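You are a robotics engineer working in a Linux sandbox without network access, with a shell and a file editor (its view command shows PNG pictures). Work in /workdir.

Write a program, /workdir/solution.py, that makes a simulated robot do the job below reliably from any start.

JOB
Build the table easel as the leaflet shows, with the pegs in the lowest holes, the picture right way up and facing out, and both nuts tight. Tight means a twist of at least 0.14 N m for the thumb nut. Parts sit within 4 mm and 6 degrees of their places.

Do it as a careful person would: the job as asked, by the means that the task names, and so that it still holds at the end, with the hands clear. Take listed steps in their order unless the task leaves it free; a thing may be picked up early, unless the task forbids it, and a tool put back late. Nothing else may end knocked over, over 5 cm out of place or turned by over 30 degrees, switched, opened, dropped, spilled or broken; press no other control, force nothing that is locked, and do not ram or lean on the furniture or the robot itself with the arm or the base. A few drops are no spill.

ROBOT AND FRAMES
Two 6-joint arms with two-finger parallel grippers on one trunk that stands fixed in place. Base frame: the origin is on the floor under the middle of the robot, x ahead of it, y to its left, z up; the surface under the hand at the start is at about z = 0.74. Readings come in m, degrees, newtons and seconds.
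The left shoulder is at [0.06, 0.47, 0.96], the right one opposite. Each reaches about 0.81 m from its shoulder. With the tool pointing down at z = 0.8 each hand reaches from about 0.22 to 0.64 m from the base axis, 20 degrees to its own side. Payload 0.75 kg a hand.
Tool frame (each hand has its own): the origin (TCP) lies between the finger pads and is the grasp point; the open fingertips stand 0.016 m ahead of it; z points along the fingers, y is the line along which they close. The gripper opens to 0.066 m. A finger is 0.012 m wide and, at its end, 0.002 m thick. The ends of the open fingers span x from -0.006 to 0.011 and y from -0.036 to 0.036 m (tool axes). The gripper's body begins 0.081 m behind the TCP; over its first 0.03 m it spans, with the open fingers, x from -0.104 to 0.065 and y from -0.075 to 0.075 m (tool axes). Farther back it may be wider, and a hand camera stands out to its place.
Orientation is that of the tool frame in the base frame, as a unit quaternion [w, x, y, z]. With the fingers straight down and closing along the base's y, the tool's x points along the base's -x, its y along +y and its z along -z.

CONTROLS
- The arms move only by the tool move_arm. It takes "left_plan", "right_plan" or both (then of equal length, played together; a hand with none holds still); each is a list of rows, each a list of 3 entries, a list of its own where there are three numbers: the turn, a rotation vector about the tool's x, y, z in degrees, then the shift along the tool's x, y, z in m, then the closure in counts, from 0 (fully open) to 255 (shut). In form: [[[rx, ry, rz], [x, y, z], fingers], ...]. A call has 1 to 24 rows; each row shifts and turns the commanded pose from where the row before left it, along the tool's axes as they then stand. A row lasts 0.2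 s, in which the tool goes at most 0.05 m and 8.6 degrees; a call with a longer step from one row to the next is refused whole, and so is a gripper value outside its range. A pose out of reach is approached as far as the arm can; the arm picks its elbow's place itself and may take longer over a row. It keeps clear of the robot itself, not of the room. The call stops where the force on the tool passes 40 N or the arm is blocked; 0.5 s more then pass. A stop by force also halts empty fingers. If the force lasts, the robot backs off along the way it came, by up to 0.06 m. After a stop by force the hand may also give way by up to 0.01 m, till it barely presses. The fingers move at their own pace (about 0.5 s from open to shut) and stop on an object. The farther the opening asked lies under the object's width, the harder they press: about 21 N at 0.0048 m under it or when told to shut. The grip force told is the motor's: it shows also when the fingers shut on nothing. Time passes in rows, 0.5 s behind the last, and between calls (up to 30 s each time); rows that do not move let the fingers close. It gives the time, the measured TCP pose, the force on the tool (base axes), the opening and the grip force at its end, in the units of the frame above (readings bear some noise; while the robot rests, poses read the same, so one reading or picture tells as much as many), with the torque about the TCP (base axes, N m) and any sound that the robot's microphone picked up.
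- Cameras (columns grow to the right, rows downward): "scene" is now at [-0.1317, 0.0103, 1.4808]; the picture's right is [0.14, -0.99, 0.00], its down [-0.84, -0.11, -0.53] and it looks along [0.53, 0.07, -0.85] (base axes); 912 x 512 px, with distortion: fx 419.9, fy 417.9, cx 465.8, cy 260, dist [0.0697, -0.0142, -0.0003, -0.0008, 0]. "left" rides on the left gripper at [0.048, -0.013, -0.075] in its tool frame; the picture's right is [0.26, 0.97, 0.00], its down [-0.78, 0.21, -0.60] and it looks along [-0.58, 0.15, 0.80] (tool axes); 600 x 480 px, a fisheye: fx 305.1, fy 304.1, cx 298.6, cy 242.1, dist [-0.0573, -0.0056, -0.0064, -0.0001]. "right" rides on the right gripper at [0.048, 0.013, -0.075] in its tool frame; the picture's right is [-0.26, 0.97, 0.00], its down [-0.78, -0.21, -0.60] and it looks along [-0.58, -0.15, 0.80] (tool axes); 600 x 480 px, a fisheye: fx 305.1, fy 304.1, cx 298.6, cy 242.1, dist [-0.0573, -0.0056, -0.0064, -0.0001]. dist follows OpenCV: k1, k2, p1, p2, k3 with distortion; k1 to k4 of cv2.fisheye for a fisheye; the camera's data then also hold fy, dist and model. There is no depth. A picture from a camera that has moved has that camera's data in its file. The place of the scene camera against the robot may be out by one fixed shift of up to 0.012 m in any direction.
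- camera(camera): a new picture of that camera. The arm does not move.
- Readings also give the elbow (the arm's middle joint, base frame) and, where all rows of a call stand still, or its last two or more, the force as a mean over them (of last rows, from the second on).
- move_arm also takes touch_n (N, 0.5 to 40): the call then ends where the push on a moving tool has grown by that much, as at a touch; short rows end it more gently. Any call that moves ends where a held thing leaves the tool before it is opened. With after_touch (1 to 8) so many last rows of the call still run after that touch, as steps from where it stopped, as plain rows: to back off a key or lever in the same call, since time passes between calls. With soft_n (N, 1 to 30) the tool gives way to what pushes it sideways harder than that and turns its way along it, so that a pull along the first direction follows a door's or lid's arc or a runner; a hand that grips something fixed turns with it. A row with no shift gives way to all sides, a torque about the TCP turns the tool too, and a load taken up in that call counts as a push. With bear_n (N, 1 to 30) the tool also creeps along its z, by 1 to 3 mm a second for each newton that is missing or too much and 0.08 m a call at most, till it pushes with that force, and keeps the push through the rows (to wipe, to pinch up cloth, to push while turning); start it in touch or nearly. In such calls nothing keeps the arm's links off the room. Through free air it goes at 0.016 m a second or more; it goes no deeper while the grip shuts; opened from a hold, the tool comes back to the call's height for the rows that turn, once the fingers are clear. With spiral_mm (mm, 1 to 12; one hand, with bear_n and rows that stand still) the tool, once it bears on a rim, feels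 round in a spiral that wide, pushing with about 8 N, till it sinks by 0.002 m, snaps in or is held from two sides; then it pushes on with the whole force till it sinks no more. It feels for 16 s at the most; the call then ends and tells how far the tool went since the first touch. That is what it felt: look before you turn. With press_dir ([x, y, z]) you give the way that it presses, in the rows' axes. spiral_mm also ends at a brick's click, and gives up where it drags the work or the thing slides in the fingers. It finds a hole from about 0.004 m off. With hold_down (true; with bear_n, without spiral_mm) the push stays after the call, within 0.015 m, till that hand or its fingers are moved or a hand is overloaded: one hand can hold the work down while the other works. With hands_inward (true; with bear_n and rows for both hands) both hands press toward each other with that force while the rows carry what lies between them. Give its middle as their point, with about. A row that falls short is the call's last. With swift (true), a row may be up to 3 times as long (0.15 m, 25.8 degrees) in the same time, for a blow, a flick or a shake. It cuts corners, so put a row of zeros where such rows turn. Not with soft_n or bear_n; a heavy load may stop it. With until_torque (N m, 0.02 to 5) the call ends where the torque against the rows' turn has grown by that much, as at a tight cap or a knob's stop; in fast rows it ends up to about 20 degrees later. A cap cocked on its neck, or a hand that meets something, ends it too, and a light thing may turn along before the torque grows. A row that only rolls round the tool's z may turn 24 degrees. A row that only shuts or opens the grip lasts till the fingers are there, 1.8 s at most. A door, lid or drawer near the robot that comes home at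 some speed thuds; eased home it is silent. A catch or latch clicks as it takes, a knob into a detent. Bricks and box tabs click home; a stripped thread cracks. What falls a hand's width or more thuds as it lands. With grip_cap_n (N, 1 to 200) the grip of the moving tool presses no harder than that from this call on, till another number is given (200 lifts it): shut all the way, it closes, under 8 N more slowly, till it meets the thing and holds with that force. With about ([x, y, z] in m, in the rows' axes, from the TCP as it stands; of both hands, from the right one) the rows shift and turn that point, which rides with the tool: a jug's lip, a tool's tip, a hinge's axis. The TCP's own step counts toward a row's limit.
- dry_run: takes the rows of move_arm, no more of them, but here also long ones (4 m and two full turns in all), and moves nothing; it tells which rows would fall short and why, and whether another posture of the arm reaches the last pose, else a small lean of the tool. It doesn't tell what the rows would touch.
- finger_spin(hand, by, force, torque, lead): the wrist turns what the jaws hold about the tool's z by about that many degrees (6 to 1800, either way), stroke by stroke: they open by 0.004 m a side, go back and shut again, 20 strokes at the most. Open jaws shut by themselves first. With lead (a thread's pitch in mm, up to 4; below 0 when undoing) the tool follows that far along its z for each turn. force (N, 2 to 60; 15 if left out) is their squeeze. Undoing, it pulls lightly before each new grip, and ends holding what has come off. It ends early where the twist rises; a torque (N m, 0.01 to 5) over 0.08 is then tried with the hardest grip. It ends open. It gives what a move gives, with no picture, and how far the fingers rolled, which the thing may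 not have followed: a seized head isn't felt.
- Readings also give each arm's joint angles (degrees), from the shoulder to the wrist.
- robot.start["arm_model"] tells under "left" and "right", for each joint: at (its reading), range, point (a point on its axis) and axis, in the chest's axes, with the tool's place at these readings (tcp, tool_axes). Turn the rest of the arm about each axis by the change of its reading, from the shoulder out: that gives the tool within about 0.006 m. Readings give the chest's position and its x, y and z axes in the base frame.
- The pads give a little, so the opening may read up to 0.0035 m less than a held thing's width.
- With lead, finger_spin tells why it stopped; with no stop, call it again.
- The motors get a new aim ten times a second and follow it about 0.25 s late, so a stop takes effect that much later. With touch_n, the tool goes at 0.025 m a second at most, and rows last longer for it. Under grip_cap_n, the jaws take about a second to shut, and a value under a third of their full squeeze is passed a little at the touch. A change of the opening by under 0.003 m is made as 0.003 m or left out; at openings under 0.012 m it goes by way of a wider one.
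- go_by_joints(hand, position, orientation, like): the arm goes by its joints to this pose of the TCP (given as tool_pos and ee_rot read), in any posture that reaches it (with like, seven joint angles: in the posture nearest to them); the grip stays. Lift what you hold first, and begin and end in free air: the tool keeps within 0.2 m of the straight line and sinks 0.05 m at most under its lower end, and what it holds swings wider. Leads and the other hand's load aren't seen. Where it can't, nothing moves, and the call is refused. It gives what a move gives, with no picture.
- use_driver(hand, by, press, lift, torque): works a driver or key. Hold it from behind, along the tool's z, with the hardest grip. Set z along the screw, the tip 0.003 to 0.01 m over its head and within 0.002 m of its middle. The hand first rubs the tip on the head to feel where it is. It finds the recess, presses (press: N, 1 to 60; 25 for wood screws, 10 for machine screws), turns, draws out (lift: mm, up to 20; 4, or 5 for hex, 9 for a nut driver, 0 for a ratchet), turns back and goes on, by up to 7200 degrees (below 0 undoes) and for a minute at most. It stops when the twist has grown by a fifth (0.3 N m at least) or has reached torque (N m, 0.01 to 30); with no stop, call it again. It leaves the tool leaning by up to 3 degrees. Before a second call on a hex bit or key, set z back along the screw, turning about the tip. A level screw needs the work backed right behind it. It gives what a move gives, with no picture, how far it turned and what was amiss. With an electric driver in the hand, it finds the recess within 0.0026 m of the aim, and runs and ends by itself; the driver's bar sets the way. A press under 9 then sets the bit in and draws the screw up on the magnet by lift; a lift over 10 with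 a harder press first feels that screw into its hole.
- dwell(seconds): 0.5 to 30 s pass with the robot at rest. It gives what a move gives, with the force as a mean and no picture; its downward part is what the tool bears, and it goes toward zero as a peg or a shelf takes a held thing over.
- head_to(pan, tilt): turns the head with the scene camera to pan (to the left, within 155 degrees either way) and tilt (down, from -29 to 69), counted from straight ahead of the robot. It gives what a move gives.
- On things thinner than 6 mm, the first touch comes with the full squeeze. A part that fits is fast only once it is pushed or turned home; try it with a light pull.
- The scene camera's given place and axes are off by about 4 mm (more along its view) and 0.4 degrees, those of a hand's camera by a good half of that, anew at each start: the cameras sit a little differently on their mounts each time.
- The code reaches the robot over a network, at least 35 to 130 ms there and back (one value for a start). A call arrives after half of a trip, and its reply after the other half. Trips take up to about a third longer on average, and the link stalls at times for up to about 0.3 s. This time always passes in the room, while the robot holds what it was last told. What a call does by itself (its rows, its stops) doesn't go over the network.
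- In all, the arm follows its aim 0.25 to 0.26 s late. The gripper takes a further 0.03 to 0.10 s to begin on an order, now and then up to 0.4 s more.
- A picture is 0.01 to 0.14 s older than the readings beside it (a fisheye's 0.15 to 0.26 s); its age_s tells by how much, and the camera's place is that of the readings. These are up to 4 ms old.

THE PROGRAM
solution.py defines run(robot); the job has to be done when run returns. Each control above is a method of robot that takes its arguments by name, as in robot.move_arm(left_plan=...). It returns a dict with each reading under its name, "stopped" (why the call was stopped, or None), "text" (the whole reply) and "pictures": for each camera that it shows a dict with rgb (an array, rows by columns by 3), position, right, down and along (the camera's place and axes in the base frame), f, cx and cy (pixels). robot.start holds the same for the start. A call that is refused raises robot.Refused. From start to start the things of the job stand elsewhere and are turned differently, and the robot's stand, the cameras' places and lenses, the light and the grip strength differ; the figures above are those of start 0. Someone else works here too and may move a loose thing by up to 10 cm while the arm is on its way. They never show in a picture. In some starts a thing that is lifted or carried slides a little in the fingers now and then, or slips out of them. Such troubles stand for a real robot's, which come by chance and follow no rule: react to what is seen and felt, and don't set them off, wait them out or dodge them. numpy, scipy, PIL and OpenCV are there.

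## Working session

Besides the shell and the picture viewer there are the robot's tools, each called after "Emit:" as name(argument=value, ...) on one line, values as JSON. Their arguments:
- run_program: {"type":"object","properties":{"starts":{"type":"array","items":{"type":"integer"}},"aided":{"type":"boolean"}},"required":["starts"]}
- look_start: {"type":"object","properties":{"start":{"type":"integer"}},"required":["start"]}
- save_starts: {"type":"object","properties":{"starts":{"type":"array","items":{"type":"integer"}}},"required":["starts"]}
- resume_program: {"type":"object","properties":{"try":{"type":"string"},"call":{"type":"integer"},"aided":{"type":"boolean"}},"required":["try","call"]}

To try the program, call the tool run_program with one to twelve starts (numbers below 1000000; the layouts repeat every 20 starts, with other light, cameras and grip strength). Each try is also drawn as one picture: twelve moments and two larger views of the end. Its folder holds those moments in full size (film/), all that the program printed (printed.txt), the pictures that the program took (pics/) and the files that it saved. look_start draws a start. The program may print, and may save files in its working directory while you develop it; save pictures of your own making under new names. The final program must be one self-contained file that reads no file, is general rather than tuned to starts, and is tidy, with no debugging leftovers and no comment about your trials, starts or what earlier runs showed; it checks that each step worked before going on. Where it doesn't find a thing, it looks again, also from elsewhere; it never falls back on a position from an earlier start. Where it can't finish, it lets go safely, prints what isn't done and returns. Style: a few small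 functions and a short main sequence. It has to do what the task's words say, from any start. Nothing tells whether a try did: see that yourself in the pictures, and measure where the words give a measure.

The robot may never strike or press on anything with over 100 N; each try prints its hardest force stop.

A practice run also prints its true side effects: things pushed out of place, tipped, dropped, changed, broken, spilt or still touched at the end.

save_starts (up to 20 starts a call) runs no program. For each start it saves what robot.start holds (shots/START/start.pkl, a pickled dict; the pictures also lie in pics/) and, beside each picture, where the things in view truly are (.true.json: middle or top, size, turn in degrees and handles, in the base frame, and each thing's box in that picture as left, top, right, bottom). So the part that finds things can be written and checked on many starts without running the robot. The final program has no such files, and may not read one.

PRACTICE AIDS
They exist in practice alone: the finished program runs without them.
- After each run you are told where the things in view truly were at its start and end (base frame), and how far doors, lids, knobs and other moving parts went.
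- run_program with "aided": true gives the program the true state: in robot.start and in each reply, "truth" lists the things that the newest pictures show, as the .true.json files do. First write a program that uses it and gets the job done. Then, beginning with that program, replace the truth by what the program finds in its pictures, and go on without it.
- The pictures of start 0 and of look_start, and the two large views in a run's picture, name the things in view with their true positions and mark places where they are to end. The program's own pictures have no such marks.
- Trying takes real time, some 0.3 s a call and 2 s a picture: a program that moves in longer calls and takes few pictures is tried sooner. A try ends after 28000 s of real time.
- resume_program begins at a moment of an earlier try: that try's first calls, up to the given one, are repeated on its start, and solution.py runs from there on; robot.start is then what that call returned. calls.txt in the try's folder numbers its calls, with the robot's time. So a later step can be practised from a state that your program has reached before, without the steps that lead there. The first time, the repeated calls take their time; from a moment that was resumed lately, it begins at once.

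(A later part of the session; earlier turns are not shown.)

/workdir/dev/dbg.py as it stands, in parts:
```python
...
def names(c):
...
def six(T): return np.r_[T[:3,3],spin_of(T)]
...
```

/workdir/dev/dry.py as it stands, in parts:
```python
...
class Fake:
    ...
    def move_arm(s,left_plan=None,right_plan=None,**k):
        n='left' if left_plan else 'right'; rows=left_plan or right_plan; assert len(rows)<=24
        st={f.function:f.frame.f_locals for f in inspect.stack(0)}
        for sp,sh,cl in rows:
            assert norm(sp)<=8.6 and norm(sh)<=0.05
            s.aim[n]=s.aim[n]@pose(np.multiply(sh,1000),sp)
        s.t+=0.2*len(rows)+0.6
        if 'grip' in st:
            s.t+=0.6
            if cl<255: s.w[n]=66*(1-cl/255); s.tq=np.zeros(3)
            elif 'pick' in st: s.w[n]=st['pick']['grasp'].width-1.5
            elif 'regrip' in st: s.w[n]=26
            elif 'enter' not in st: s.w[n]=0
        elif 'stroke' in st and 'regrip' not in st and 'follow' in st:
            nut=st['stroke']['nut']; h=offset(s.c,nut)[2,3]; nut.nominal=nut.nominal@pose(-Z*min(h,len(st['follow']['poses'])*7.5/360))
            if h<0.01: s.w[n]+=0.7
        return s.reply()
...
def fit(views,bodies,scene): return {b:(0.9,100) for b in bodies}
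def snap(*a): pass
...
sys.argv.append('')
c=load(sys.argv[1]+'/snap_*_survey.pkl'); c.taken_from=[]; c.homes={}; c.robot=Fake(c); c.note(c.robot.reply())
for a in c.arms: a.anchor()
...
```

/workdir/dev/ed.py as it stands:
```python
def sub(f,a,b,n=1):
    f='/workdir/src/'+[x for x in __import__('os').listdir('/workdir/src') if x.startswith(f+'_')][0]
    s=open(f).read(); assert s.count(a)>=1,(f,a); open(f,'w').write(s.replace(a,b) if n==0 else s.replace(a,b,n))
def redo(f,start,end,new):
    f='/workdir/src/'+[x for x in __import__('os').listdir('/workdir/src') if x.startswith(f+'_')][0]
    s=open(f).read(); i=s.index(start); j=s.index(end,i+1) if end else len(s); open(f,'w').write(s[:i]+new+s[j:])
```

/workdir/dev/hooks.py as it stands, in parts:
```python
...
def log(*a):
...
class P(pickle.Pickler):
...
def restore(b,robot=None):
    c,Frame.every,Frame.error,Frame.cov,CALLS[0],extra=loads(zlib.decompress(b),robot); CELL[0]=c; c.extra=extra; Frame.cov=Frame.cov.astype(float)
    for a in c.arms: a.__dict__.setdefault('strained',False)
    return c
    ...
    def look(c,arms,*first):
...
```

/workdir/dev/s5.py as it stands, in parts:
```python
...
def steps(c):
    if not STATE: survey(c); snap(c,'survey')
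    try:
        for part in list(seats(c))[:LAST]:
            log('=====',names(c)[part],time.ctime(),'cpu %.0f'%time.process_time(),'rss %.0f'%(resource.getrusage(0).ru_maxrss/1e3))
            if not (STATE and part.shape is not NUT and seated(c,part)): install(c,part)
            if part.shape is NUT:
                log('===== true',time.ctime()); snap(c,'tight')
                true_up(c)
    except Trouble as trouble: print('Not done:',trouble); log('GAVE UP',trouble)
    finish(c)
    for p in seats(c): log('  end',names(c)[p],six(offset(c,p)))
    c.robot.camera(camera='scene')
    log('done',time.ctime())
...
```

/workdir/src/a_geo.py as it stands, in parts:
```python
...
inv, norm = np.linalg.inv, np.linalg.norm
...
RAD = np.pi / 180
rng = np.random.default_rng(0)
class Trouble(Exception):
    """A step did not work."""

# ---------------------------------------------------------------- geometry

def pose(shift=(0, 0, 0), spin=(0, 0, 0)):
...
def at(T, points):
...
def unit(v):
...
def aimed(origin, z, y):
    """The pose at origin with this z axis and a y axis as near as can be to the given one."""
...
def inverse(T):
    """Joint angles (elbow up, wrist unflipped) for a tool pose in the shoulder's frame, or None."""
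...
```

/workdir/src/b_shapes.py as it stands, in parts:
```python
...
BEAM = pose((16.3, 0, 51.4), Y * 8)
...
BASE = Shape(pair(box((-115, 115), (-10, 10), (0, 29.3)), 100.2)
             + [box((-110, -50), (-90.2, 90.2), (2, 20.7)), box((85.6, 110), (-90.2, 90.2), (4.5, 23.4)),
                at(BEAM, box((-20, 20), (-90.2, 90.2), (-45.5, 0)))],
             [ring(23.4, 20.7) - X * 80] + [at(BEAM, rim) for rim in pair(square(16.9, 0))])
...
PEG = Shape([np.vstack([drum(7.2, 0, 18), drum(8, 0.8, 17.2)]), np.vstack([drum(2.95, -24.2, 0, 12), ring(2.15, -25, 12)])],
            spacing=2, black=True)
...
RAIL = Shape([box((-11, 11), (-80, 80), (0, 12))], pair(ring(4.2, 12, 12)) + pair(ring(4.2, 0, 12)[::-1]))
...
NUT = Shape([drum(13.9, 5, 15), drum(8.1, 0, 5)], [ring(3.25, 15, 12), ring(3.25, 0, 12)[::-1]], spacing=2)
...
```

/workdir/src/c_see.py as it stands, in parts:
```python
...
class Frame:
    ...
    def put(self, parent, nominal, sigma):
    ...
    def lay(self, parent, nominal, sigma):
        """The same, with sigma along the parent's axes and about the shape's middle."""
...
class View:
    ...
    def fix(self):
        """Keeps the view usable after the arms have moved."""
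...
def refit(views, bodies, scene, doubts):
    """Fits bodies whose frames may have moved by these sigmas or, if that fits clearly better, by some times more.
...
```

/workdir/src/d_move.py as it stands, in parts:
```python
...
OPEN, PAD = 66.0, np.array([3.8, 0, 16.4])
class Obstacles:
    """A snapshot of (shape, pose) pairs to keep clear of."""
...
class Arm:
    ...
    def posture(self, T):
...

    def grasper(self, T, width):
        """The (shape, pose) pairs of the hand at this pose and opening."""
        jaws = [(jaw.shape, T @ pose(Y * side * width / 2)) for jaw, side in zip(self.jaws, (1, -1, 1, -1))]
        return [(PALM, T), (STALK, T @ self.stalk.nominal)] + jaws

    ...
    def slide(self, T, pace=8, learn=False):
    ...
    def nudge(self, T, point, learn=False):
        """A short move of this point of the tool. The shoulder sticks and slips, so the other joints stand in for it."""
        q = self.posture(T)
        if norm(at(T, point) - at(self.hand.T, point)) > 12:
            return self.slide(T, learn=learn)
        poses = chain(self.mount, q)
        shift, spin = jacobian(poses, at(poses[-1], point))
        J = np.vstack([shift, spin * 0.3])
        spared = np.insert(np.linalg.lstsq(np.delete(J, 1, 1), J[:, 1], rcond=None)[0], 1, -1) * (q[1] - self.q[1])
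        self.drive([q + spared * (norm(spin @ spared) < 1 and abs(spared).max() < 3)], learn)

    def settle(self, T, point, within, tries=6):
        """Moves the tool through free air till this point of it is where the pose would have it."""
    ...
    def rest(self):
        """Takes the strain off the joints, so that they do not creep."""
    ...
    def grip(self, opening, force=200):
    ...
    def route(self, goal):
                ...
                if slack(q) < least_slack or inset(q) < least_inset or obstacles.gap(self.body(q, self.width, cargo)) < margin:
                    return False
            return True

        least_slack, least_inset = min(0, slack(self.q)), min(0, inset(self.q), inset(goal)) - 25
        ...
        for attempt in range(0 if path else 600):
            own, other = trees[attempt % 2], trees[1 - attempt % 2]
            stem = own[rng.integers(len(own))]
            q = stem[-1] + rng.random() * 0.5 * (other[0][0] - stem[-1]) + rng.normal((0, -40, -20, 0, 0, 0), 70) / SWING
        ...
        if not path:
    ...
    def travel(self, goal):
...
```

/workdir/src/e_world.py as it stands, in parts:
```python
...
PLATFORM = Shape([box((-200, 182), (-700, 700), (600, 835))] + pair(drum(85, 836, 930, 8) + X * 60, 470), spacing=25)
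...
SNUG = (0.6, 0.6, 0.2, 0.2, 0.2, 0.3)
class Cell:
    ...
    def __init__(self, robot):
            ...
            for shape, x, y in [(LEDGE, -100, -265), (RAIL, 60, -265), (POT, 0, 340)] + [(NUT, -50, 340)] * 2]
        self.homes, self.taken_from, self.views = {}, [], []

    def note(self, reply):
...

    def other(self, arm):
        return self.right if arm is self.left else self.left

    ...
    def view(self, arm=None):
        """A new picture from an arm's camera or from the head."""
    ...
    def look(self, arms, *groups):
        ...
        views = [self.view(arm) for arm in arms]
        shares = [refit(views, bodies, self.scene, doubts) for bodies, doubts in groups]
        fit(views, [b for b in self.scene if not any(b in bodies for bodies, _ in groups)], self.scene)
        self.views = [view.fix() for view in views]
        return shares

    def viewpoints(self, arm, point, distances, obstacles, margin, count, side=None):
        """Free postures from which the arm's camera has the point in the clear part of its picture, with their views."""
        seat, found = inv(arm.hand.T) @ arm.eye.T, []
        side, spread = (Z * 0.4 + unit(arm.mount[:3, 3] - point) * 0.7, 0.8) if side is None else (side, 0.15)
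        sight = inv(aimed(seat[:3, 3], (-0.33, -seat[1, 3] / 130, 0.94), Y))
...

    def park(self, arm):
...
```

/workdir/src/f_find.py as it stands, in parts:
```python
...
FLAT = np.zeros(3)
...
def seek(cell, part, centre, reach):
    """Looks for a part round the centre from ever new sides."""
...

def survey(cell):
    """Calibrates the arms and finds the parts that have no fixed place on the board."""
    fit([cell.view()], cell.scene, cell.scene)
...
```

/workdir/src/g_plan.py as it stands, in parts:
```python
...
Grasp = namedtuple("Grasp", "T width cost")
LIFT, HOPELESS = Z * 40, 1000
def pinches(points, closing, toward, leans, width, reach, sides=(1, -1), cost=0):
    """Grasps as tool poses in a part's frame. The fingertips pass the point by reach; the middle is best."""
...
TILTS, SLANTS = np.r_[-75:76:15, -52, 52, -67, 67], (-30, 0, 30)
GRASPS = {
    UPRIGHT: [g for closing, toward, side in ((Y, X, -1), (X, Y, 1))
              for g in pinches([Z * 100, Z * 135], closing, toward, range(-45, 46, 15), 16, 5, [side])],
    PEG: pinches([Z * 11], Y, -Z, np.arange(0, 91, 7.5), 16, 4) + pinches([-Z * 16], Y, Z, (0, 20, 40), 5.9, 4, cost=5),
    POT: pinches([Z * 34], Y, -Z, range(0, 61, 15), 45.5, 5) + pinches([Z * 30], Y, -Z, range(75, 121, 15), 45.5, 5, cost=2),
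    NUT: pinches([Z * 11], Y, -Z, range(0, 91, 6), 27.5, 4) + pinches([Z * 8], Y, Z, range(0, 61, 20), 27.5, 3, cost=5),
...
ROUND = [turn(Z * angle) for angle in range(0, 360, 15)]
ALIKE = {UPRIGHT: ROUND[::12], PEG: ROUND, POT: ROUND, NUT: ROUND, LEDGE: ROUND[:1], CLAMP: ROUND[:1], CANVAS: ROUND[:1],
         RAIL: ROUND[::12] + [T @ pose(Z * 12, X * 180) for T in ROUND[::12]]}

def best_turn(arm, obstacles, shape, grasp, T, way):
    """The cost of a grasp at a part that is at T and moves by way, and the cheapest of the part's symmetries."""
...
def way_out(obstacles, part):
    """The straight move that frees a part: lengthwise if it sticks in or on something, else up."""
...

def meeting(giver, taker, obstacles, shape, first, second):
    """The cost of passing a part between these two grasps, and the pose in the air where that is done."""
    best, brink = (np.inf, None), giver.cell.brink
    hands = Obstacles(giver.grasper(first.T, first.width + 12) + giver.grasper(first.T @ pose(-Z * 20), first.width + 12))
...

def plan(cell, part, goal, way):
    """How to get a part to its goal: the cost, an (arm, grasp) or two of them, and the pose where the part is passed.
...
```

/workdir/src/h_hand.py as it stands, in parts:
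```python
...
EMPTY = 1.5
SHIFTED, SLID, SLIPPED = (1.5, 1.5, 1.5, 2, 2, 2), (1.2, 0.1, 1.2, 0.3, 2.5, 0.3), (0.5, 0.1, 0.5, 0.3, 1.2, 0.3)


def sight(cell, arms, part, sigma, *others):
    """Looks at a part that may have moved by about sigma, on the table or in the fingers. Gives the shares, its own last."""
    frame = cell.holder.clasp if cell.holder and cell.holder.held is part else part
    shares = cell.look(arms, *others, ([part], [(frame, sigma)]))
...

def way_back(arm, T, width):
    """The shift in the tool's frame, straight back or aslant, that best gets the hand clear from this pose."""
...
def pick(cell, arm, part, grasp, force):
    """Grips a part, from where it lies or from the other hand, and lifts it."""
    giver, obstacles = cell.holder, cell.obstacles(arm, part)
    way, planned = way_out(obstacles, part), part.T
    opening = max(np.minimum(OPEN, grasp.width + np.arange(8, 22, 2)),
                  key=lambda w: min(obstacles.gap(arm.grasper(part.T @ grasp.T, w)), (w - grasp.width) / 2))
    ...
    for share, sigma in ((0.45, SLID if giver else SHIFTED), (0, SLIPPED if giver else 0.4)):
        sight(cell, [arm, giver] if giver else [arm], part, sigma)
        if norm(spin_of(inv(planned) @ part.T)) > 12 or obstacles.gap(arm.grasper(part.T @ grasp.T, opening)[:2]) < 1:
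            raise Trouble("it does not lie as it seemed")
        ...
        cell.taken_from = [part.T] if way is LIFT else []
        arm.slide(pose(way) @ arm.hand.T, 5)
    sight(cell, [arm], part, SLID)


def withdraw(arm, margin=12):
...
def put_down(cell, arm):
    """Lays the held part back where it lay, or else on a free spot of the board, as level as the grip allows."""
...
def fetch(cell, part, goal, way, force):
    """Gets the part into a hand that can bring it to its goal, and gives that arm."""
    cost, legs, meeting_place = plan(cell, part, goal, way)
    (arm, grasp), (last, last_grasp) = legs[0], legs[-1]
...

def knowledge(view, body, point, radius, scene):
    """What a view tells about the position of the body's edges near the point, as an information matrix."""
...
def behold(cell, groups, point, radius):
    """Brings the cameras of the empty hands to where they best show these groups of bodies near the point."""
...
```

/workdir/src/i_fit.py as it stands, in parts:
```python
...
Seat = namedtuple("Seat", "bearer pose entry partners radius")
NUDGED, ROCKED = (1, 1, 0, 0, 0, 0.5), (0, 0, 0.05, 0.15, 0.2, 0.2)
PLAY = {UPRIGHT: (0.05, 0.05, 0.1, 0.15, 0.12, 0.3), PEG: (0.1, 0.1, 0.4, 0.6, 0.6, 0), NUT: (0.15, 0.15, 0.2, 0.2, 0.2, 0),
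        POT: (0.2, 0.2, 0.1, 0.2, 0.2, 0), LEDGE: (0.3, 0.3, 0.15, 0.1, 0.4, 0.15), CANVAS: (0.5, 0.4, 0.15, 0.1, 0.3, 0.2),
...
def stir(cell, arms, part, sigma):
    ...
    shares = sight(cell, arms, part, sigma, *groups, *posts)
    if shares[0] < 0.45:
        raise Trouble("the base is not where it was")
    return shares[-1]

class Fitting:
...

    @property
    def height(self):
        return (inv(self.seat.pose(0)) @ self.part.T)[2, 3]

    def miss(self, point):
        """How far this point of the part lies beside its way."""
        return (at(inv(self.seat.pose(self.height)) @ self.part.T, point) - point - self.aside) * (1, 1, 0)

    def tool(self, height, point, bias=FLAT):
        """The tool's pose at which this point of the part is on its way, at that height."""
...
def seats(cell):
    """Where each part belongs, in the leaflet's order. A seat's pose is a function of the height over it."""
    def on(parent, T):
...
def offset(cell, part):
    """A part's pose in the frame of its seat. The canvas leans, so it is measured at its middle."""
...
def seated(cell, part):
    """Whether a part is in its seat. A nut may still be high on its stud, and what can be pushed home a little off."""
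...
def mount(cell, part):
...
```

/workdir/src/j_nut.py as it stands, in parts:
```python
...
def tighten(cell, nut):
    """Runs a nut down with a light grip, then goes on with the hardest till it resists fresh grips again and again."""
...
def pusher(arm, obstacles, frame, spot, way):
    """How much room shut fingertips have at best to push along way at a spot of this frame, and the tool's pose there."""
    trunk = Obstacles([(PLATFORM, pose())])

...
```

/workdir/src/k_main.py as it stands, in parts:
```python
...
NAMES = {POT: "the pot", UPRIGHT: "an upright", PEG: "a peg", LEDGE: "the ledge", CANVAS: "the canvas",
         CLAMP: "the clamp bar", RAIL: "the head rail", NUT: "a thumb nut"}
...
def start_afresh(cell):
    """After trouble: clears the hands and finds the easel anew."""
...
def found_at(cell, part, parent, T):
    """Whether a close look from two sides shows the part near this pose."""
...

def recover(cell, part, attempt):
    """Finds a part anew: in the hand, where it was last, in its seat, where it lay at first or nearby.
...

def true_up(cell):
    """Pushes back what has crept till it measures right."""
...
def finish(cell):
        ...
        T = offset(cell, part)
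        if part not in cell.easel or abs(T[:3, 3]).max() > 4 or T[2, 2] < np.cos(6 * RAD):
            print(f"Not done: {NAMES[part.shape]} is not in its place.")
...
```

```bash
cd /workdir; cp -r src src_ctx10; cd dev; export OMP_NUM_THREADS=1; cat > e11.py <<'E'
from ed import *
# --- platform follows the readings; tally of matches
sub('e','''        self.homes, self.taken_from, self.views = {}, [], []
''','''        self.homes, self.matches, self.taken_from, self.views = {}, {}, [], []
''')
sub('e','''    def other(self, arm):
''','''    @property
    def strays(self):
        """The loose parts whose edges have lately not been where they should be."""
        return [part for part, (hits, count) in self.matches.items() if hits < 0.38 * (count - 40) and not part.shape.black
                and part in self.scene and part.parent is self.board and part is not self.base]

    def other(self, arm):
''')
redo('e','''        shares = [refit(views''','''    def viewpoints''','''        shares = [refit(views, bodies, self.scene, doubts) for bodies, doubts in groups]
        others = fit(views, [b for b in self.scene if not any(b in bodies for bodies, _ in groups)], self.scene)
        self.matches = {body: self.matches.get(body, 0) * (0.7 if count else 1) + np.multiply((share, 1), count)
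                        for body, (share, count) in others.items()}
        self.views = [view.fix() for view in views]
        self.platform.nominal = pose(self.right.drift(aimed((250, -250, 790), -Z, X)))
        return shares

''')
sub('d','''    def grasper(self, T, width):
''','''    def drift(self, T):
        """How far the tool is reckoned to be from where it is read, at this pose."""
        return (self.tool(inverse(inv(self.mount) @ T)) - T)[:3, 3]

    def grasper(self, T, width):
''')
sub('j','''Obstacles([(PLATFORM, pose())])''','''Obstacles([(PLATFORM, arm.cell.platform.T)])''')
sub('d','''            return self.slide(T, learn=learn)
''','''            return self.slide(T, 5, learn)
''')
# --- sight and pick
redo('h','''    frame = cell.holder.clasp''','''def way_back''','''    held = cell.holder and cell.holder.held is part
    shares = cell.look(arms, *others, ([part], [(cell.holder.clasp if held else part, sigma)]))
    if shares[-1] < (0.55 if not part.shape.black else 0.4 if held else 0.2):
        raise Trouble("it is not where it was")
    return shares


''')
sub('h','''    way, planned = way_out(obstacles, part), part.T
''','''    way, planned, arms = way_out(obstacles, part), part.T, [arm, giver] if giver else [arm]
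''')
sub('h','''        sight(cell, [arm, giver] if giver else [arm], part, sigma)
''','''        sight(cell, arms, part, sigma)
        if not giver and any(norm((stray.T - part.T)[:3, 3]) < 250 for stray in cell.strays):
            raise Trouble("a thing beside it has been moved")
''')
sub('h','''        arm.slide(pose(way) @ arm.hand.T, 5)
    sight(cell, [arm], part, SLID)
''','''        arm.slide(pose(way) @ arm.hand.T, 5)
    sight(cell, arms, part, SLID)
''')
# --- stir
sub('i','''    if shares[0] < 0.45:
        raise Trouble("the base is not where it was")
''','''    if shares[0] < 0.68 and refit(cell.views, [cell.base] + cell.easel, cell.scene, [(cell.base, np.multiply(NUDGED, 2))]) < 0.5:
        raise Trouble("the base is not where it was")
''')
# --- planning with relays
redo('g','''def plan(cell''',None,'''def handovers(picks, places, shape, copies):
    """Chains of (arm, grasp) from a pick to a place, cheapest first: from hand to hand, or else there and back."""
    def priced(chains, count):
        options = [(sum(grasp.cost + 8 for _, grasp in legs) - 8 + rng.random(), legs) for legs in chains]
        return sorted(options, key=lambda option: option[0])[:count]

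    def turned(grasp):
        return [grasp._replace(T=S @ grasp.T) for S in ALIKE[shape]]

    def best(options, arm):
        return sorted((grasp for (user, _), grasp in options.items() if user is arm), key=lambda grasp: grasp.cost)

    once, twice, spares = [], [], [turned(grasp._replace(cost=grasp.cost + 5)) for grasp in GRASPS[shape]]
    for arm in {arm for arm, _ in picks}:
        other, firsts, lasts = arm.cell.other(arm), best(picks, arm), best(places, arm)
        once += [[(arm, first), (other, last)] for first, place in product(firsts, best(places, other)) for last in turned(place)]
        twice += [[(arm, drawn(firsts[:8])), (other, drawn(drawn(spares))), (arm, drawn(turned(drawn(lasts[:8]))))]
                  for _ in range(800 * bool(lasts))]
    return sorted(priced(once * copies, 3000) + priced(twice, 800), key=lambda option: option[0])


def plan(cell, part, goal, way):
    """How to get a part to its goal: the cost, a chain of (arm, grasp), and the poses where the part is passed on.
    A hopeless plan only picks the part up."""
    shape, obstacles, picks, places = part.shape, cell.obstacles(None, part), {}, {}
    holder, out = cell.holder, way_out(obstacles, part)
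    if holder:
        picks[holder, None] = grasp = Grasp(inv(holder.load), holder.width, 0)
        cost, S = best_turn(holder, obstacles, shape, grasp, goal, way)
        if S is not None:
            return cost, [(holder, grasp)], []
    for arm, (k, grasp) in product(cell.arms, enumerate(GRASPS[shape])):
        cost, S = (0, None) if holder else best_turn(arm, obstacles, shape, grasp, part.T, out)
        if S is not None:
            picks[arm, k] = Grasp(S @ grasp.T, grasp.width, cost + grasp.cost)
        cost, S = best_turn(arm, obstacles, shape, grasp, goal, way)
        if S is not None:
            places[arm, k] = grasp._replace(cost=cost + grasp.cost)
    plans = [(grasp.cost + places[key].cost, [(key[0], grasp)], []) for key, grasp in picks.items() if key in places]
    for tried, (cost, legs) in enumerate(handovers(picks, places, shape, 4 if holder else 1)):
        if plans and (tried > 300 or cost > min(option[0] for option in plans)):
            break
        spots = []
        for giving, taking in zip(legs, legs[1:]):
            extra, T = meeting(obstacles, shape, giving, taking) if cost < np.inf else (0, None)
            cost, spots = cost + extra, spots + [T]
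        if cost < np.inf:
            plans.append((cost, legs, spots))
    if not holder:
        plans += [(HOPELESS + grasp.cost + 5 * rng.random(), [(arm, grasp)], []) for (arm, _), grasp in picks.items()]
    if not plans:
        raise Trouble("no grasp serves")
    return min(plans, key=lambda option: option[0])
''')
sub('g','''def meeting(giver, taker, obstacles, shape, first, second):
    """The cost of passing a part between these two grasps, and the pose in the air where that is done."""
    best, brink''','''def meeting(obstacles, shape, giving, taking):
    """The cost of passing a part from one (arm, grasp) to another, and the pose in the air where that is done."""
    (giver, first), (taker, second) = giving, taking
    best, brink''')
sub('g','''    for arm in {arm for arm, _ in picks}:''','''    for arm in dict.fromkeys(arm for arm, _ in picks):''')
sub('a','''# ---------------------------------------------------------------- geometry
''','''def drawn(options):
    return options[rng.integers(len(options))]


# ---------------------------------------------------------------- geometry
''')
sub('d','''stem = own[rng.integers(len(own))]''','''stem = drawn(own)''')
redo('h','''    cost, legs, meeting_place = plan''','''def knowledge''','''    cost, legs, spots = plan(cell, part, goal, way)
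    log('plan',names(cell)[part],round(cost,1),[(a.name,at(g.T,PAD).round(),g.T[:3,2].round(1)) for a,g in legs])
    arm, grasp = legs[0]
    cell.park(cell.other(arm))
    if not arm.held:
        pick(cell, arm, part, grasp, force)
    if cost > HOPELESS:
        cell.taken_from = []
        raise Trouble("it has to be laid elsewhere first")
    for (taker, grasp), T in zip(legs[1:], spots):
        arm.travel(arm.posture(T @ inv(arm.load)))
        pick(cell, taker, part, grasp, force)
        cell.park(arm)
        arm = taker
    return arm


def draw_near(cell):
    """Slides the base a little toward the left arm, which would otherwise have to stretch for the far upright."""
    base, obstacles = cell.base, cell.obstacles(None)
    toward = (cell.left.mount - base.T)[:3, 3] * (1, 1, 0)
    cost, arm, grasp = min(((best_turn(arm, obstacles, BASE, grasp, base.T, FLAT)[0], arm, grasp)
                            for arm, grasp in product(cell.arms, GRASPS[BASE])), key=lambda option: option[0])
    log('draw',norm(toward),cost,arm.name,grasp.T[:3,2])
    if norm(toward) < 645 or cost == np.inf:
        return
    arm.grip(grasp.width + 18)
    arm.travel(arm.posture(base.T @ grasp.T @ pose(-Z * 35)))
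    for back in (15, 0):
        sight(cell, [arm], base, NUDGED)
        arm.settle(base.T @ grasp.T @ pose(-Z * back), PAD, 1.5)
    arm.grip(0)
    start = at(arm.hand.T, PAD)
    arm.slide(pose(unit(toward) * 42 + Z * 2) @ arm.hand.T, 4)
    arm.rest()
    base.lay(cell.board, inv(cell.board.T) @ pose((at(arm.hand.T, PAD) - start) * (1, 1, 0)) @ base.T, SNUG)
    withdraw(arm, 18)
    sight(cell, [arm], base, np.multiply(NUDGED, 3))
    log('drawn',six(inv(cell.board.T)@base.T))


''')
sub('i','''NUDGED, ROCKED = (1, 1, 0, 0, 0, 0.5), (0, 0, 0.05, 0.15, 0.2, 0.2)
''','')
sub('h','''(0.5, 0.1, 0.5, 0.3, 1.2, 0.3)
''','''(0.5, 0.1, 0.5, 0.3, 1.2, 0.3)
NUDGED, ROCKED = (1, 1, 0, 0, 0, 0.5), (0, 0, 0.05, 0.15, 0.2, 0.2)
''')
sub('g','''GRASPS = {
''','''GRASPS = {
    BASE: pinches([at(BEAM, -Z * 12)], BEAM[:3, 0], -BEAM[:3, 2], range(-45, 46, 15), 40, 4),
''')
sub('g','''         RAIL: ROUND[::12] +''','''         BASE: ROUND[:1], RAIL: ROUND[::12] +''')
# --- recovery
redo('k','''def recover(cell''','''def true_up''','''def relocate(cell, part, places, spread=0):
    """Finds a part at one of these (parent, pose) places or else somewhere near where it was last."""
    last = inv(cell.board.T) @ part.T
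    if not any(found_at(cell, part, *place) for place in places):
        part.put(cell.board, last, 0)
        seek(cell, part, at(last, part.shape.middle) + rng.normal(size=3) * spread, 140)


def recover(cell, part, attempt):
    """Finds a part anew: in the hand, where it was last, in its seat, where it lay at first or nearby.
    Every other time a held part is put down."""
    start_afresh(cell)
    seat, arm = seats(cell)[part], cell.holder
    if arm:
        behold(cell, [[part]], at(part.T, part.shape.middle), 100)
        sight(cell, cell.arms, part, SLID)
        cell.park(cell.other(arm))
        if attempt % 2:
            return
        put_down(cell, arm)
    places = [(part.parent, part.T)] * (part in cell.scene)
    if norm(offset(cell, part)[:2, 3]) < 12:
        places.append((seat.bearer, seat.pose(6 * (part.shape is NUT))))
    if part in cell.homes and norm((inv(cell.board.T @ cell.homes[part]) @ part.T)[:3, 3]) < 60:
        places.append((cell.board, cell.board.T @ cell.homes[part]))
    relocate(cell, part, places, 15 * min(attempt - 1, 5))


def review(cell):
    """Looks for the loose parts that seem to have been moved."""
    for part in cell.strays * (not cell.holder):
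        log('stray',names(cell)[part],cell.matches.get(part))
        with suppress(Trouble):
            relocate(cell, part, [(cell.board, part.T)])


def install(cell, part):
    """Puts a part in its place, in several attempts if need be."""
    for attempt in range(12):
        try:
            if attempt or part not in cell.scene:
                recover(cell, part, attempt)
            review(cell)
            if not seated(cell, part):
                mount(cell, part)
            snap(cell,names(cell)[part])
            if part.shape is NUT:
                tighten(cell, part)
            return
        except Trouble as trouble:
            print(f"Trouble with {NAMES[part.shape]}: {trouble}.")
            log('TROUBLE',trouble); snap(cell,'trouble')
    raise Trouble(f"{NAMES[part.shape]} could not be {'put on and tightened' if part.shape is NUT else 'put in'}")


def set_up(cell):
    """Finds the parts and brings the base within easy reach."""
    survey(cell)
    snap(cell,'survey')
    try:
        draw_near(cell)
    except Trouble as trouble:
        print(f"Trouble with the base: {trouble}.")
        log('TROUBLE',trouble); snap(cell,'trouble')
        start_afresh(cell)


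''')
sub('k','''        survey(cell)
        for part in seats''','''        set_up(cell)
        for part in seats''')
sub('k','''or T[2, 2] < np.cos(6 * RAD):''','''or T[2, 2] < np.cos((12 if part.shape is PEG else 6) * RAD):''')
E
python e11.py; sed -i "s/if not STATE: survey(c); snap(c,'survey')/if not STATE: set_up(c)/" s5.py; sed -i "s/c.taken_from=\[\];/c.taken_from=[]; c.matches={};/; s/elif 'enter' not in st/elif 'draw_near' in st: s.w[n]=39\n            elif 'enter' not in st/" dry.py; sed -i "s/    for a in c.arms: a.__dict__.setdefault('strained',False)/    c.__dict__.setdefault('matches',{})/" hooks.py; (python dry.py 031_start33 > /tmp/a.txt 2>&1 & python dry.py 031_start28 > /tmp/b.txt 2>&1; wait); grep -E "plan|draw|TROUBLE|swing|Error|cpu [0-9.]+$|Not|File" /tmp/a.txt /tmp/b.txt | sed -e 's/array//g' | cut -c1-230
```

```text
/tmp/a.txt:[82 0s] draw 697.9053638305244 11.70590525794457 right [-0.1   0.71 -0.7 ]
/tmp/a.txt:[96 25s] drawn [ 2.5  31.53  0.06  0.05 -0.05 -0.05]
/tmp/a.txt:[96 25s] plan pot 10.0 [('left', ([ 2.,  1., 30.]), ([ 0.5,  0.1, -0.9]))]
/tmp/a.txt:[133 89s] plan up0 27.9 [('left', ([-5.,  0., 99.]), ([-1. ,  0. , -0.3])), ('right', ([  5.,   0., 134.]), ([ 1. ,  0. , -0.3]))]
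/tmp/a.txt:[192 198s] plan up1 10.0 [('left', ([ -5.,   0., 134.]), ([-1. ,  0. , -0.3]))]
/tmp/a.txt:[231 268s] plan peg0 14.8 [('left', ([-3.,  0.,  8.]), ([-0.7,  0. , -0.7]))]
/tmp/a.txt:[271 338s] plan peg1 11.9 [('left', ([-3., -3.,  9.]), ([-0.7, -0.7, -0.4]))]
/tmp/a.txt:[310 406s] plan ledge 26.8 [('right', ([-10.,  -1.,   6.]), ([ 0. , -0.3, -1. ])), ('left', ([-10.,  57.,   8.]), ([ 0. , -1. , -0.3]))]
/tmp/a.txt:[381 557s] plan canvas 19.2 [('right', ([  0., -77., 110.]), ([ 0. ,  0.9, -0.5]))]
/tmp/a.txt:[418 620s] plan clamp 23.5 [('right', ([ -8., -43.,   5.]), ([ 0. ,  0.8, -0.6]))]
/tmp/a.txt:[457 683s] plan rail 26.2 [('right', ([ -0., -12.,   4.]), ([ 0. ,  0.5, -0.9])), ('left', ([ 0., 25.,  6.]), ([-0. , -1. , -0.3]))]
/tmp/a.txt:[515 801s] plan nut0 26.3 [('left', ([ 0., -0.,  7.]), ([ 0.1, -0.1, -1. ])), ('right', ([-3., -2., 11.]), ([-0.9, -0.5, -0. ]))]
/tmp/a.txt:[567 901s] swing right 97.5 lean 54
/tmp/a.txt:[850 1417s] plan nut1 13.7 [('left', ([0., 3., 9.]), ([ 0. ,  0.8, -0.6]))]
/tmp/a.txt:[882 1476s] swing left 90.0 lean 60
/tmp/a.txt:cpu 170.11013865470886
/tmp/b.txt:[85 0s] draw 560.418867142335 6.650559815990809 right [-0.12  0.5  -0.86]
/tmp/b.txt:[85 0s] plan pot 8.8 [('left', ([ 2., -1., 30.]), ([ 0.4, -0.2, -0.9]))]
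/tmp/b.txt:[118 54s] plan up0 10.7 [('left', ([-4.,  0., 98.]), ([-0.9,  0. , -0.5]))]
/tmp/b.txt:[156 118s] plan up1 9.3 [('left', ([-4.,  0., 98.]), ([-0.9,  0. , -0.5]))]
/tmp/b.txt:[194 185s] plan peg0 27.1 [('left', ([-4.,  0., 10.]), ([-1. ,  0. , -0.3]))]
/tmp/b.txt:[232 247s] plan peg1 12.2 [('left', ([-3.,  2.,  9.]), ([-0.8,  0.5, -0.4]))]
/tmp/b.txt:[272 318s] plan ledge 30.4 [('right', ([-11.,   0.,   7.]), ([-0.1,  0. , -1. ])), ('left', ([-10.,  42.,   8.]), ([ 0. , -0.9, -0.4]))]
/tmp/b.txt:[342 464s] plan canvas 14.9 [('right', ([  0., -77., 110.]), ([ 0. ,  0.9, -0.5]))]
/tmp/b.txt:[379 530s] plan clamp 14.4 [('right', ([ -8., -13.,   5.]), ([ 0. ,  0.7, -0.7]))]
/tmp/b.txt:[418 596s] plan rail 10.9 [('right', ([-0., -2.,  5.]), ([-0. , -0.7, -0.7]))]
/tmp/b.txt:[454 664s] plan nut0 14.4 [('left', ([1., 3., 8.]), ([ 0.2,  0.7, -0.7]))]
/tmp/b.txt:[486 727s] swing right 150.0 lean 42
/tmp/b.txt:[666 1061s] TROUBLE there is no room to push
/tmp/b.txt:[695 1131s] TROUBLE there is no room to push
/tmp/b.txt:[724 1203s] TROUBLE there is no room to push
/tmp/b.txt:[752 1265s] TROUBLE there is no room to push
/tmp/b.txt:[781 1333s] TROUBLE there is no room to push
/tmp/b.txt:[789 1350s] plan nut1 12.3 [('left', ([-1., -2.,  8.]), ([-0.3, -0.6, -0.7]))]
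/tmp/b.txt:[817 1398s] swing left 127.5 lean 30
/tmp/b.txt:[985 1707s] TROUBLE there is no room to push
/tmp/b.txt:[1014 1769s] TROUBLE there is no room to push
/tmp/b.txt:[1040 1823s] TROUBLE there is no room to push
/tmp/b.txt:[1069 1894s] TROUBLE there is no room to push
/tmp/b.txt:[1097 1957s] TROUBLE there is no room to push
/tmp/b.txt:Not done: the canvas is not in its place.
/tmp/b.txt:cpu 235.05287313461304
```

```bash
cd /workdir; wc -l src/*.py; cat src/a_geo.py src/b_shapes.py
```

```text
  105 src/a_geo.py
   96 src/b_shapes.py
  245 src/c_see.py
  256 src/d_move.py
  105 src/e_world.py
  149 src/f_find.py
  143 src/g_plan.py
  165 src/h_hand.py
  220 src/i_fit.py
  192 src/j_nut.py
  149 src/k_main.py
 1825 total
"""Builds the table easel with two arms.

Lengths are in mm and angles in degrees. Every part, link and camera is a Frame whose pose is
refined by matching its model's edges to the pictures; this also calibrates the arms.
"""
from collections import namedtuple
from contextlib import suppress
from functools import cached_property
from itertools import groupby, product

import cv2
import numpy as np
from scipy.spatial import ConvexHull
from scipy.spatial.transform import Rotation

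inv, norm = np.linalg.inv, np.linalg.norm
X, Y, Z = np.eye(3)
RAD = np.pi / 180
rng = np.random.default_rng(0)


class Trouble(Exception):
    """A step did not work."""


def drawn(options):
    return options[rng.integers(len(options))]


# ---------------------------------------------------------------- geometry

def pose(shift=(0, 0, 0), spin=(0, 0, 0)):
    T = np.eye(4)
    T[:3, :3] = cv2.Rodrigues(np.asarray(spin, float) * RAD)[0]
    T[:3, 3] = shift
    return T


def turn(spin):
    return pose(spin=spin)


def spin_of(T):
    return Rotation.from_matrix(T[:3, :3]).as_rotvec() / RAD


def at(T, points):
    return np.asarray(points, float) @ T[:3, :3].T + T[:3, 3]


def unit(v):
    return v / norm(v, axis=-1, keepdims=True)


def aimed(origin, z, y):
    """The pose at origin with this z axis and a y axis as near as can be to the given one."""
    T = pose(origin)
    z = unit(np.asarray(z, float))
    x = unit(np.cross(y, z))
    T[:3, :3] = np.c_[x, np.cross(z, x), z]
    return T


def line(A, B, pace):
    """Poses on the straight way from A to B, at most pace mm (or half as many degrees) apart."""
    spin, shift = spin_of(inv(A) @ B), B[:3, 3] - A[:3, 3]
    n = int(max(norm(shift), 2 * norm(spin)) / pace) + 1
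    return [pose(shift * k / n) @ A @ turn(spin * k / n) for k in range(1, n + 1)]


# ---------------------------------------------------------------- kinematics

LINKS = [((0, 0, 0), Z), ((0, 0, 0), Y), ((59.55, 0, 300), Y), ((0, 0, 300), Z), ((0, 0, 0), Y), ((0, 0, 199.7), Z)]
LOW, HIGH = np.array([[-120, -60, 8, -168, 10, -168], [120, 66, 150, 168, 121, 168]], float)


def chain(shoulder, q):
    """The poses of an arm's six links; the last is the tool."""
    poses = [shoulder]
    for (offset, axis), angle in zip(LINKS, q):
        poses.append(poses[-1] @ pose(offset, axis * angle))
    return poses[1:]


def jacobian(poses, point):
    """How a point of the tool shifts, and how the tool turns, with each joint."""
    axes = np.array([T[:3, :3] @ axis for T, (_, axis) in zip(poses, LINKS)])
    return np.cross(axes, [point - T[:3, 3] for T in poses]).T * RAD, axes.T


def inverse(T):
    """Joint angles (elbow up, wrist unflipped) for a tool pose in the shoulder's frame, or None."""
    (upper, _), (fore, _), (hand, _) = LINKS[2], LINKS[3], LINKS[5]
    wrist, a, b = T[:3, 3] - hand[2] * T[:3, 2], norm(upper), fore[2]
    cosine = (wrist @ wrist - a * a - b * b) / (2 * a * b)
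    if abs(cosine) > 1:
        return None
    bend, crank = np.arccos(cosine), np.arctan2(upper[0], upper[2])
    lean = np.arctan2(np.hypot(*wrist[:2]), wrist[2]) - np.arctan2(b * np.sin(bend), a + b * cosine)
    q = np.array([np.arctan2(wrist[1], wrist[0]), lean - crank, bend + crank]) / RAD
    R = (turn(Z * q[0]) @ turn(Y * (q[1] + q[2]))).T @ T
    wrist = np.arctan2([R[1, 2], np.hypot(R[0, 2], R[1, 2]), R[2, 1]], [R[0, 2], R[2, 2], -R[2, 0]])
    return np.r_[q, wrist / RAD]


# ---------------------------------------------------------------- shapes

def box(x, y, z):
    return np.array(list(product(x, y, z)), float)


def ring(radius, z, n=24):
    angle = (np.arange(n) + 0.5) * 2 * np.pi / n
    return np.c_[radius * np.cos(angle), radius * np.sin(angle), np.full(n, z)]


def drum(radius, z0, z1, n=24):
    return np.vstack([ring(radius, z0, n), ring(radius, z1, n)])


def square(side, z):
    return ring(side / 2 ** 0.5, z, 4)


def pair(points, y=60):
    return [points + Y * y, points - Y * y]


class Shape:
    """Convex solids and the outlines of their holes, sampled along the edges. Of a black shape only the contour shows."""

    def __init__(self, solids, holes=(), spacing=3.0, black=False):
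        self.solids, self.black, edges = [], black, []
        for corners in solids:
            hull = ConvexHull(corners)
            self.solids.append(np.unique(hull.equations.round(4), axis=0))
            for f, g in ((f, g) for f, row in enumerate(hull.neighbors) for g in row if g > f):
                ends = corners[np.intersect1d(hull.simplices[f], hull.simplices[g])]
                if hull.equations[f, :3] @ hull.equations[g, :3] < 0.999:
                    edges.append((*ends, *hull.equations[[f, g], :3], 0))
        for rim in holes:
            normal = unit(np.cross(rim[1] - rim[0], rim[2] - rim[1]))
            edges += [(a, b, normal, normal, 1) for a, b in zip(rim, np.roll(rim, 1, 0))]
        samples = []
        for a, b, left, right, hole in edges:
            n = max(1, round(norm(b - a) * (1 + hole) / spacing))
            samples += [(a + (b - a) * (k + 0.5) / n, unit(b - a), left, right, X * hole) for k in range(n)]
        self.points, self.along, self.left, self.right, hole = np.array(samples).transpose(1, 0, 2)
        self.hole = hole[:, 0] > 0
        self.rounded = ((self.left * self.right).sum(1) > 0.8) & ~self.hole | black
        self.bare = sum((self.points @ s[:, :3].T + s[:, 3]).max(1) < 0.2 for s in self.solids) == 1
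        self.corners = np.vstack(solids)
        self.probes = np.vstack([self.points[::2], self.corners])
        self.middle = (self.corners.min(0) + self.corners.max(0)) / 2

    def outline(self, eye):
        """Which samples lie on an edge that faces the eye."""
        sight = unit(eye - self.points)
        a, b = (sight * self.left).sum(1), (sight * self.right).sum(1)
        return self.bare & np.where(self.rounded, a * b < 0, np.maximum(a, b) > 0.02 + 0.23 * self.hole)


def finger(side, levels):
    """A piece of a finger from its cross sections (z, x range, y range)."""
    return np.vstack([box(x, np.multiply(y, side), [z]) for z, x, y in levels])


BEAM = pose((16.3, 0, 51.4), Y * 8)
MORTISE_DEPTH, PEG_HOLE, SHOULDER, STUD_TIP = 37.1, 66.8, 250.4, 272.0
BASE = Shape(pair(box((-115, 115), (-10, 10), (0, 29.3)), 100.2)
             + [box((-110, -50), (-90.2, 90.2), (2, 20.7)), box((85.6, 110), (-90.2, 90.2), (4.5, 23.4)),
                at(BEAM, box((-20, 20), (-90.2, 90.2), (-45.5, 0)))],
             [ring(23.4, 20.7) - X * 80] + [at(BEAM, rim) for rim in pair(square(16.9, 0))])
UPRIGHT = Shape([np.vstack([square(16, 0), square(16, 238.4), square(9.6, SHOULDER)]), drum(2.9, SHOULDER, STUD_TIP, 12)],
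                [at(pose(Z * (PEG_HOLE + 25 * k), Y * face), ring(3.2, 8, 12)) for k in range(3) for face in (90, -90)])
PEG = Shape([np.vstack([drum(7.2, 0, 18), drum(8, 0.8, 17.2)]), np.vstack([drum(2.95, -24.2, 0, 12), ring(2.15, -25, 12)])],
            spacing=2, black=True)
LEDGE = Shape([box((-36.8, 16.2), (-105, 105), (0, 16)), box((-36.8, -30.4), (-105, 105), (16, 25))],
              pair(square(17.5, 16)) + pair(square(17.5, 0)[::-1]))
CLAMP = Shape([box((-33, 16), (-85, 85), (0, 13.5)), box((-33, -27), (-85, 85), (-6.5, 0))],
              pair(square(17.5, 13.5)) + pair(square(17.5, 0)[::-1]))
RAIL = Shape([box((-11, 11), (-80, 80), (0, 12))], pair(ring(4.2, 12, 12)) + pair(ring(4.2, 0, 12)[::-1]))
CANVAS = Shape([box((-7.5, 7.5), (-89, 89), (0, 127))])
NUT = Shape([drum(13.9, 5, 15), drum(8.1, 0, 5)], [ring(3.25, 15, 12), ring(3.25, 0, 12)[::-1]], spacing=2)
POT = Shape([np.vstack([ring(21.1, 0), ring(23.3, 46)])])
BOARD = Shape([box((-160, 160), (-400, 400), (-9, 0)), box((37, 53), (265, 365), (0.5, 40))]
              + [box((x - 6, x + 6), (145, 235), (0.5, 12)) for x in (60, -80)]
              + [box((x - 3.8, x + 3.8), (-325, -205), (0.5, 14)) for x in (112.3, 137.7)]
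              + [rest - Y * 265 for rest in pair(box((45.7, 74.3), (-6, 6), (0.5, 9)), 35)], spacing=5)
TIP, KNUCKLE = (16.4, (-1.4, 9.1), (0, 0.6)), (-38, (-20.2, 19.7), (5.1, 25.3))
FINGERS = [Shape([finger(side, [TIP, KNUCKLE])]) for side in (1, -1)]
KNUCKLES = [Shape([finger(side, [KNUCKLE, (-46, (-24, 27), (5, 28)), (-60, (-26, 29), (6, 28))]),
                   finger(side, [(-60, (-18, 20), (5.5, 26)), (-74, (-18, 20), (5.5, 26))])], spacing=8) for side in (1, -1)]
PALM = Shape([box((-24, 27), (-76, 76), (-106, -74)), drum(38, -232, -106, 8),
              np.vstack([box([-90], (-28, 28), [-91]), box([-108], (-28, 28), (-108, -125)),
                         box((-75, -25), (-28, 28), [-142]), box([-25], (-28, 28), [-106])])], spacing=10)
STALK = Shape([box((27, 64), (-11, 11), (-94, -68))], spacing=8)
UPPER_ARM = Shape([box((-30, 60), (-30, 30), (0, 320))], spacing=20)
FOREARM = Shape([box((-28, 28), (-32, 32), (0, 300))], spacing=15)
```

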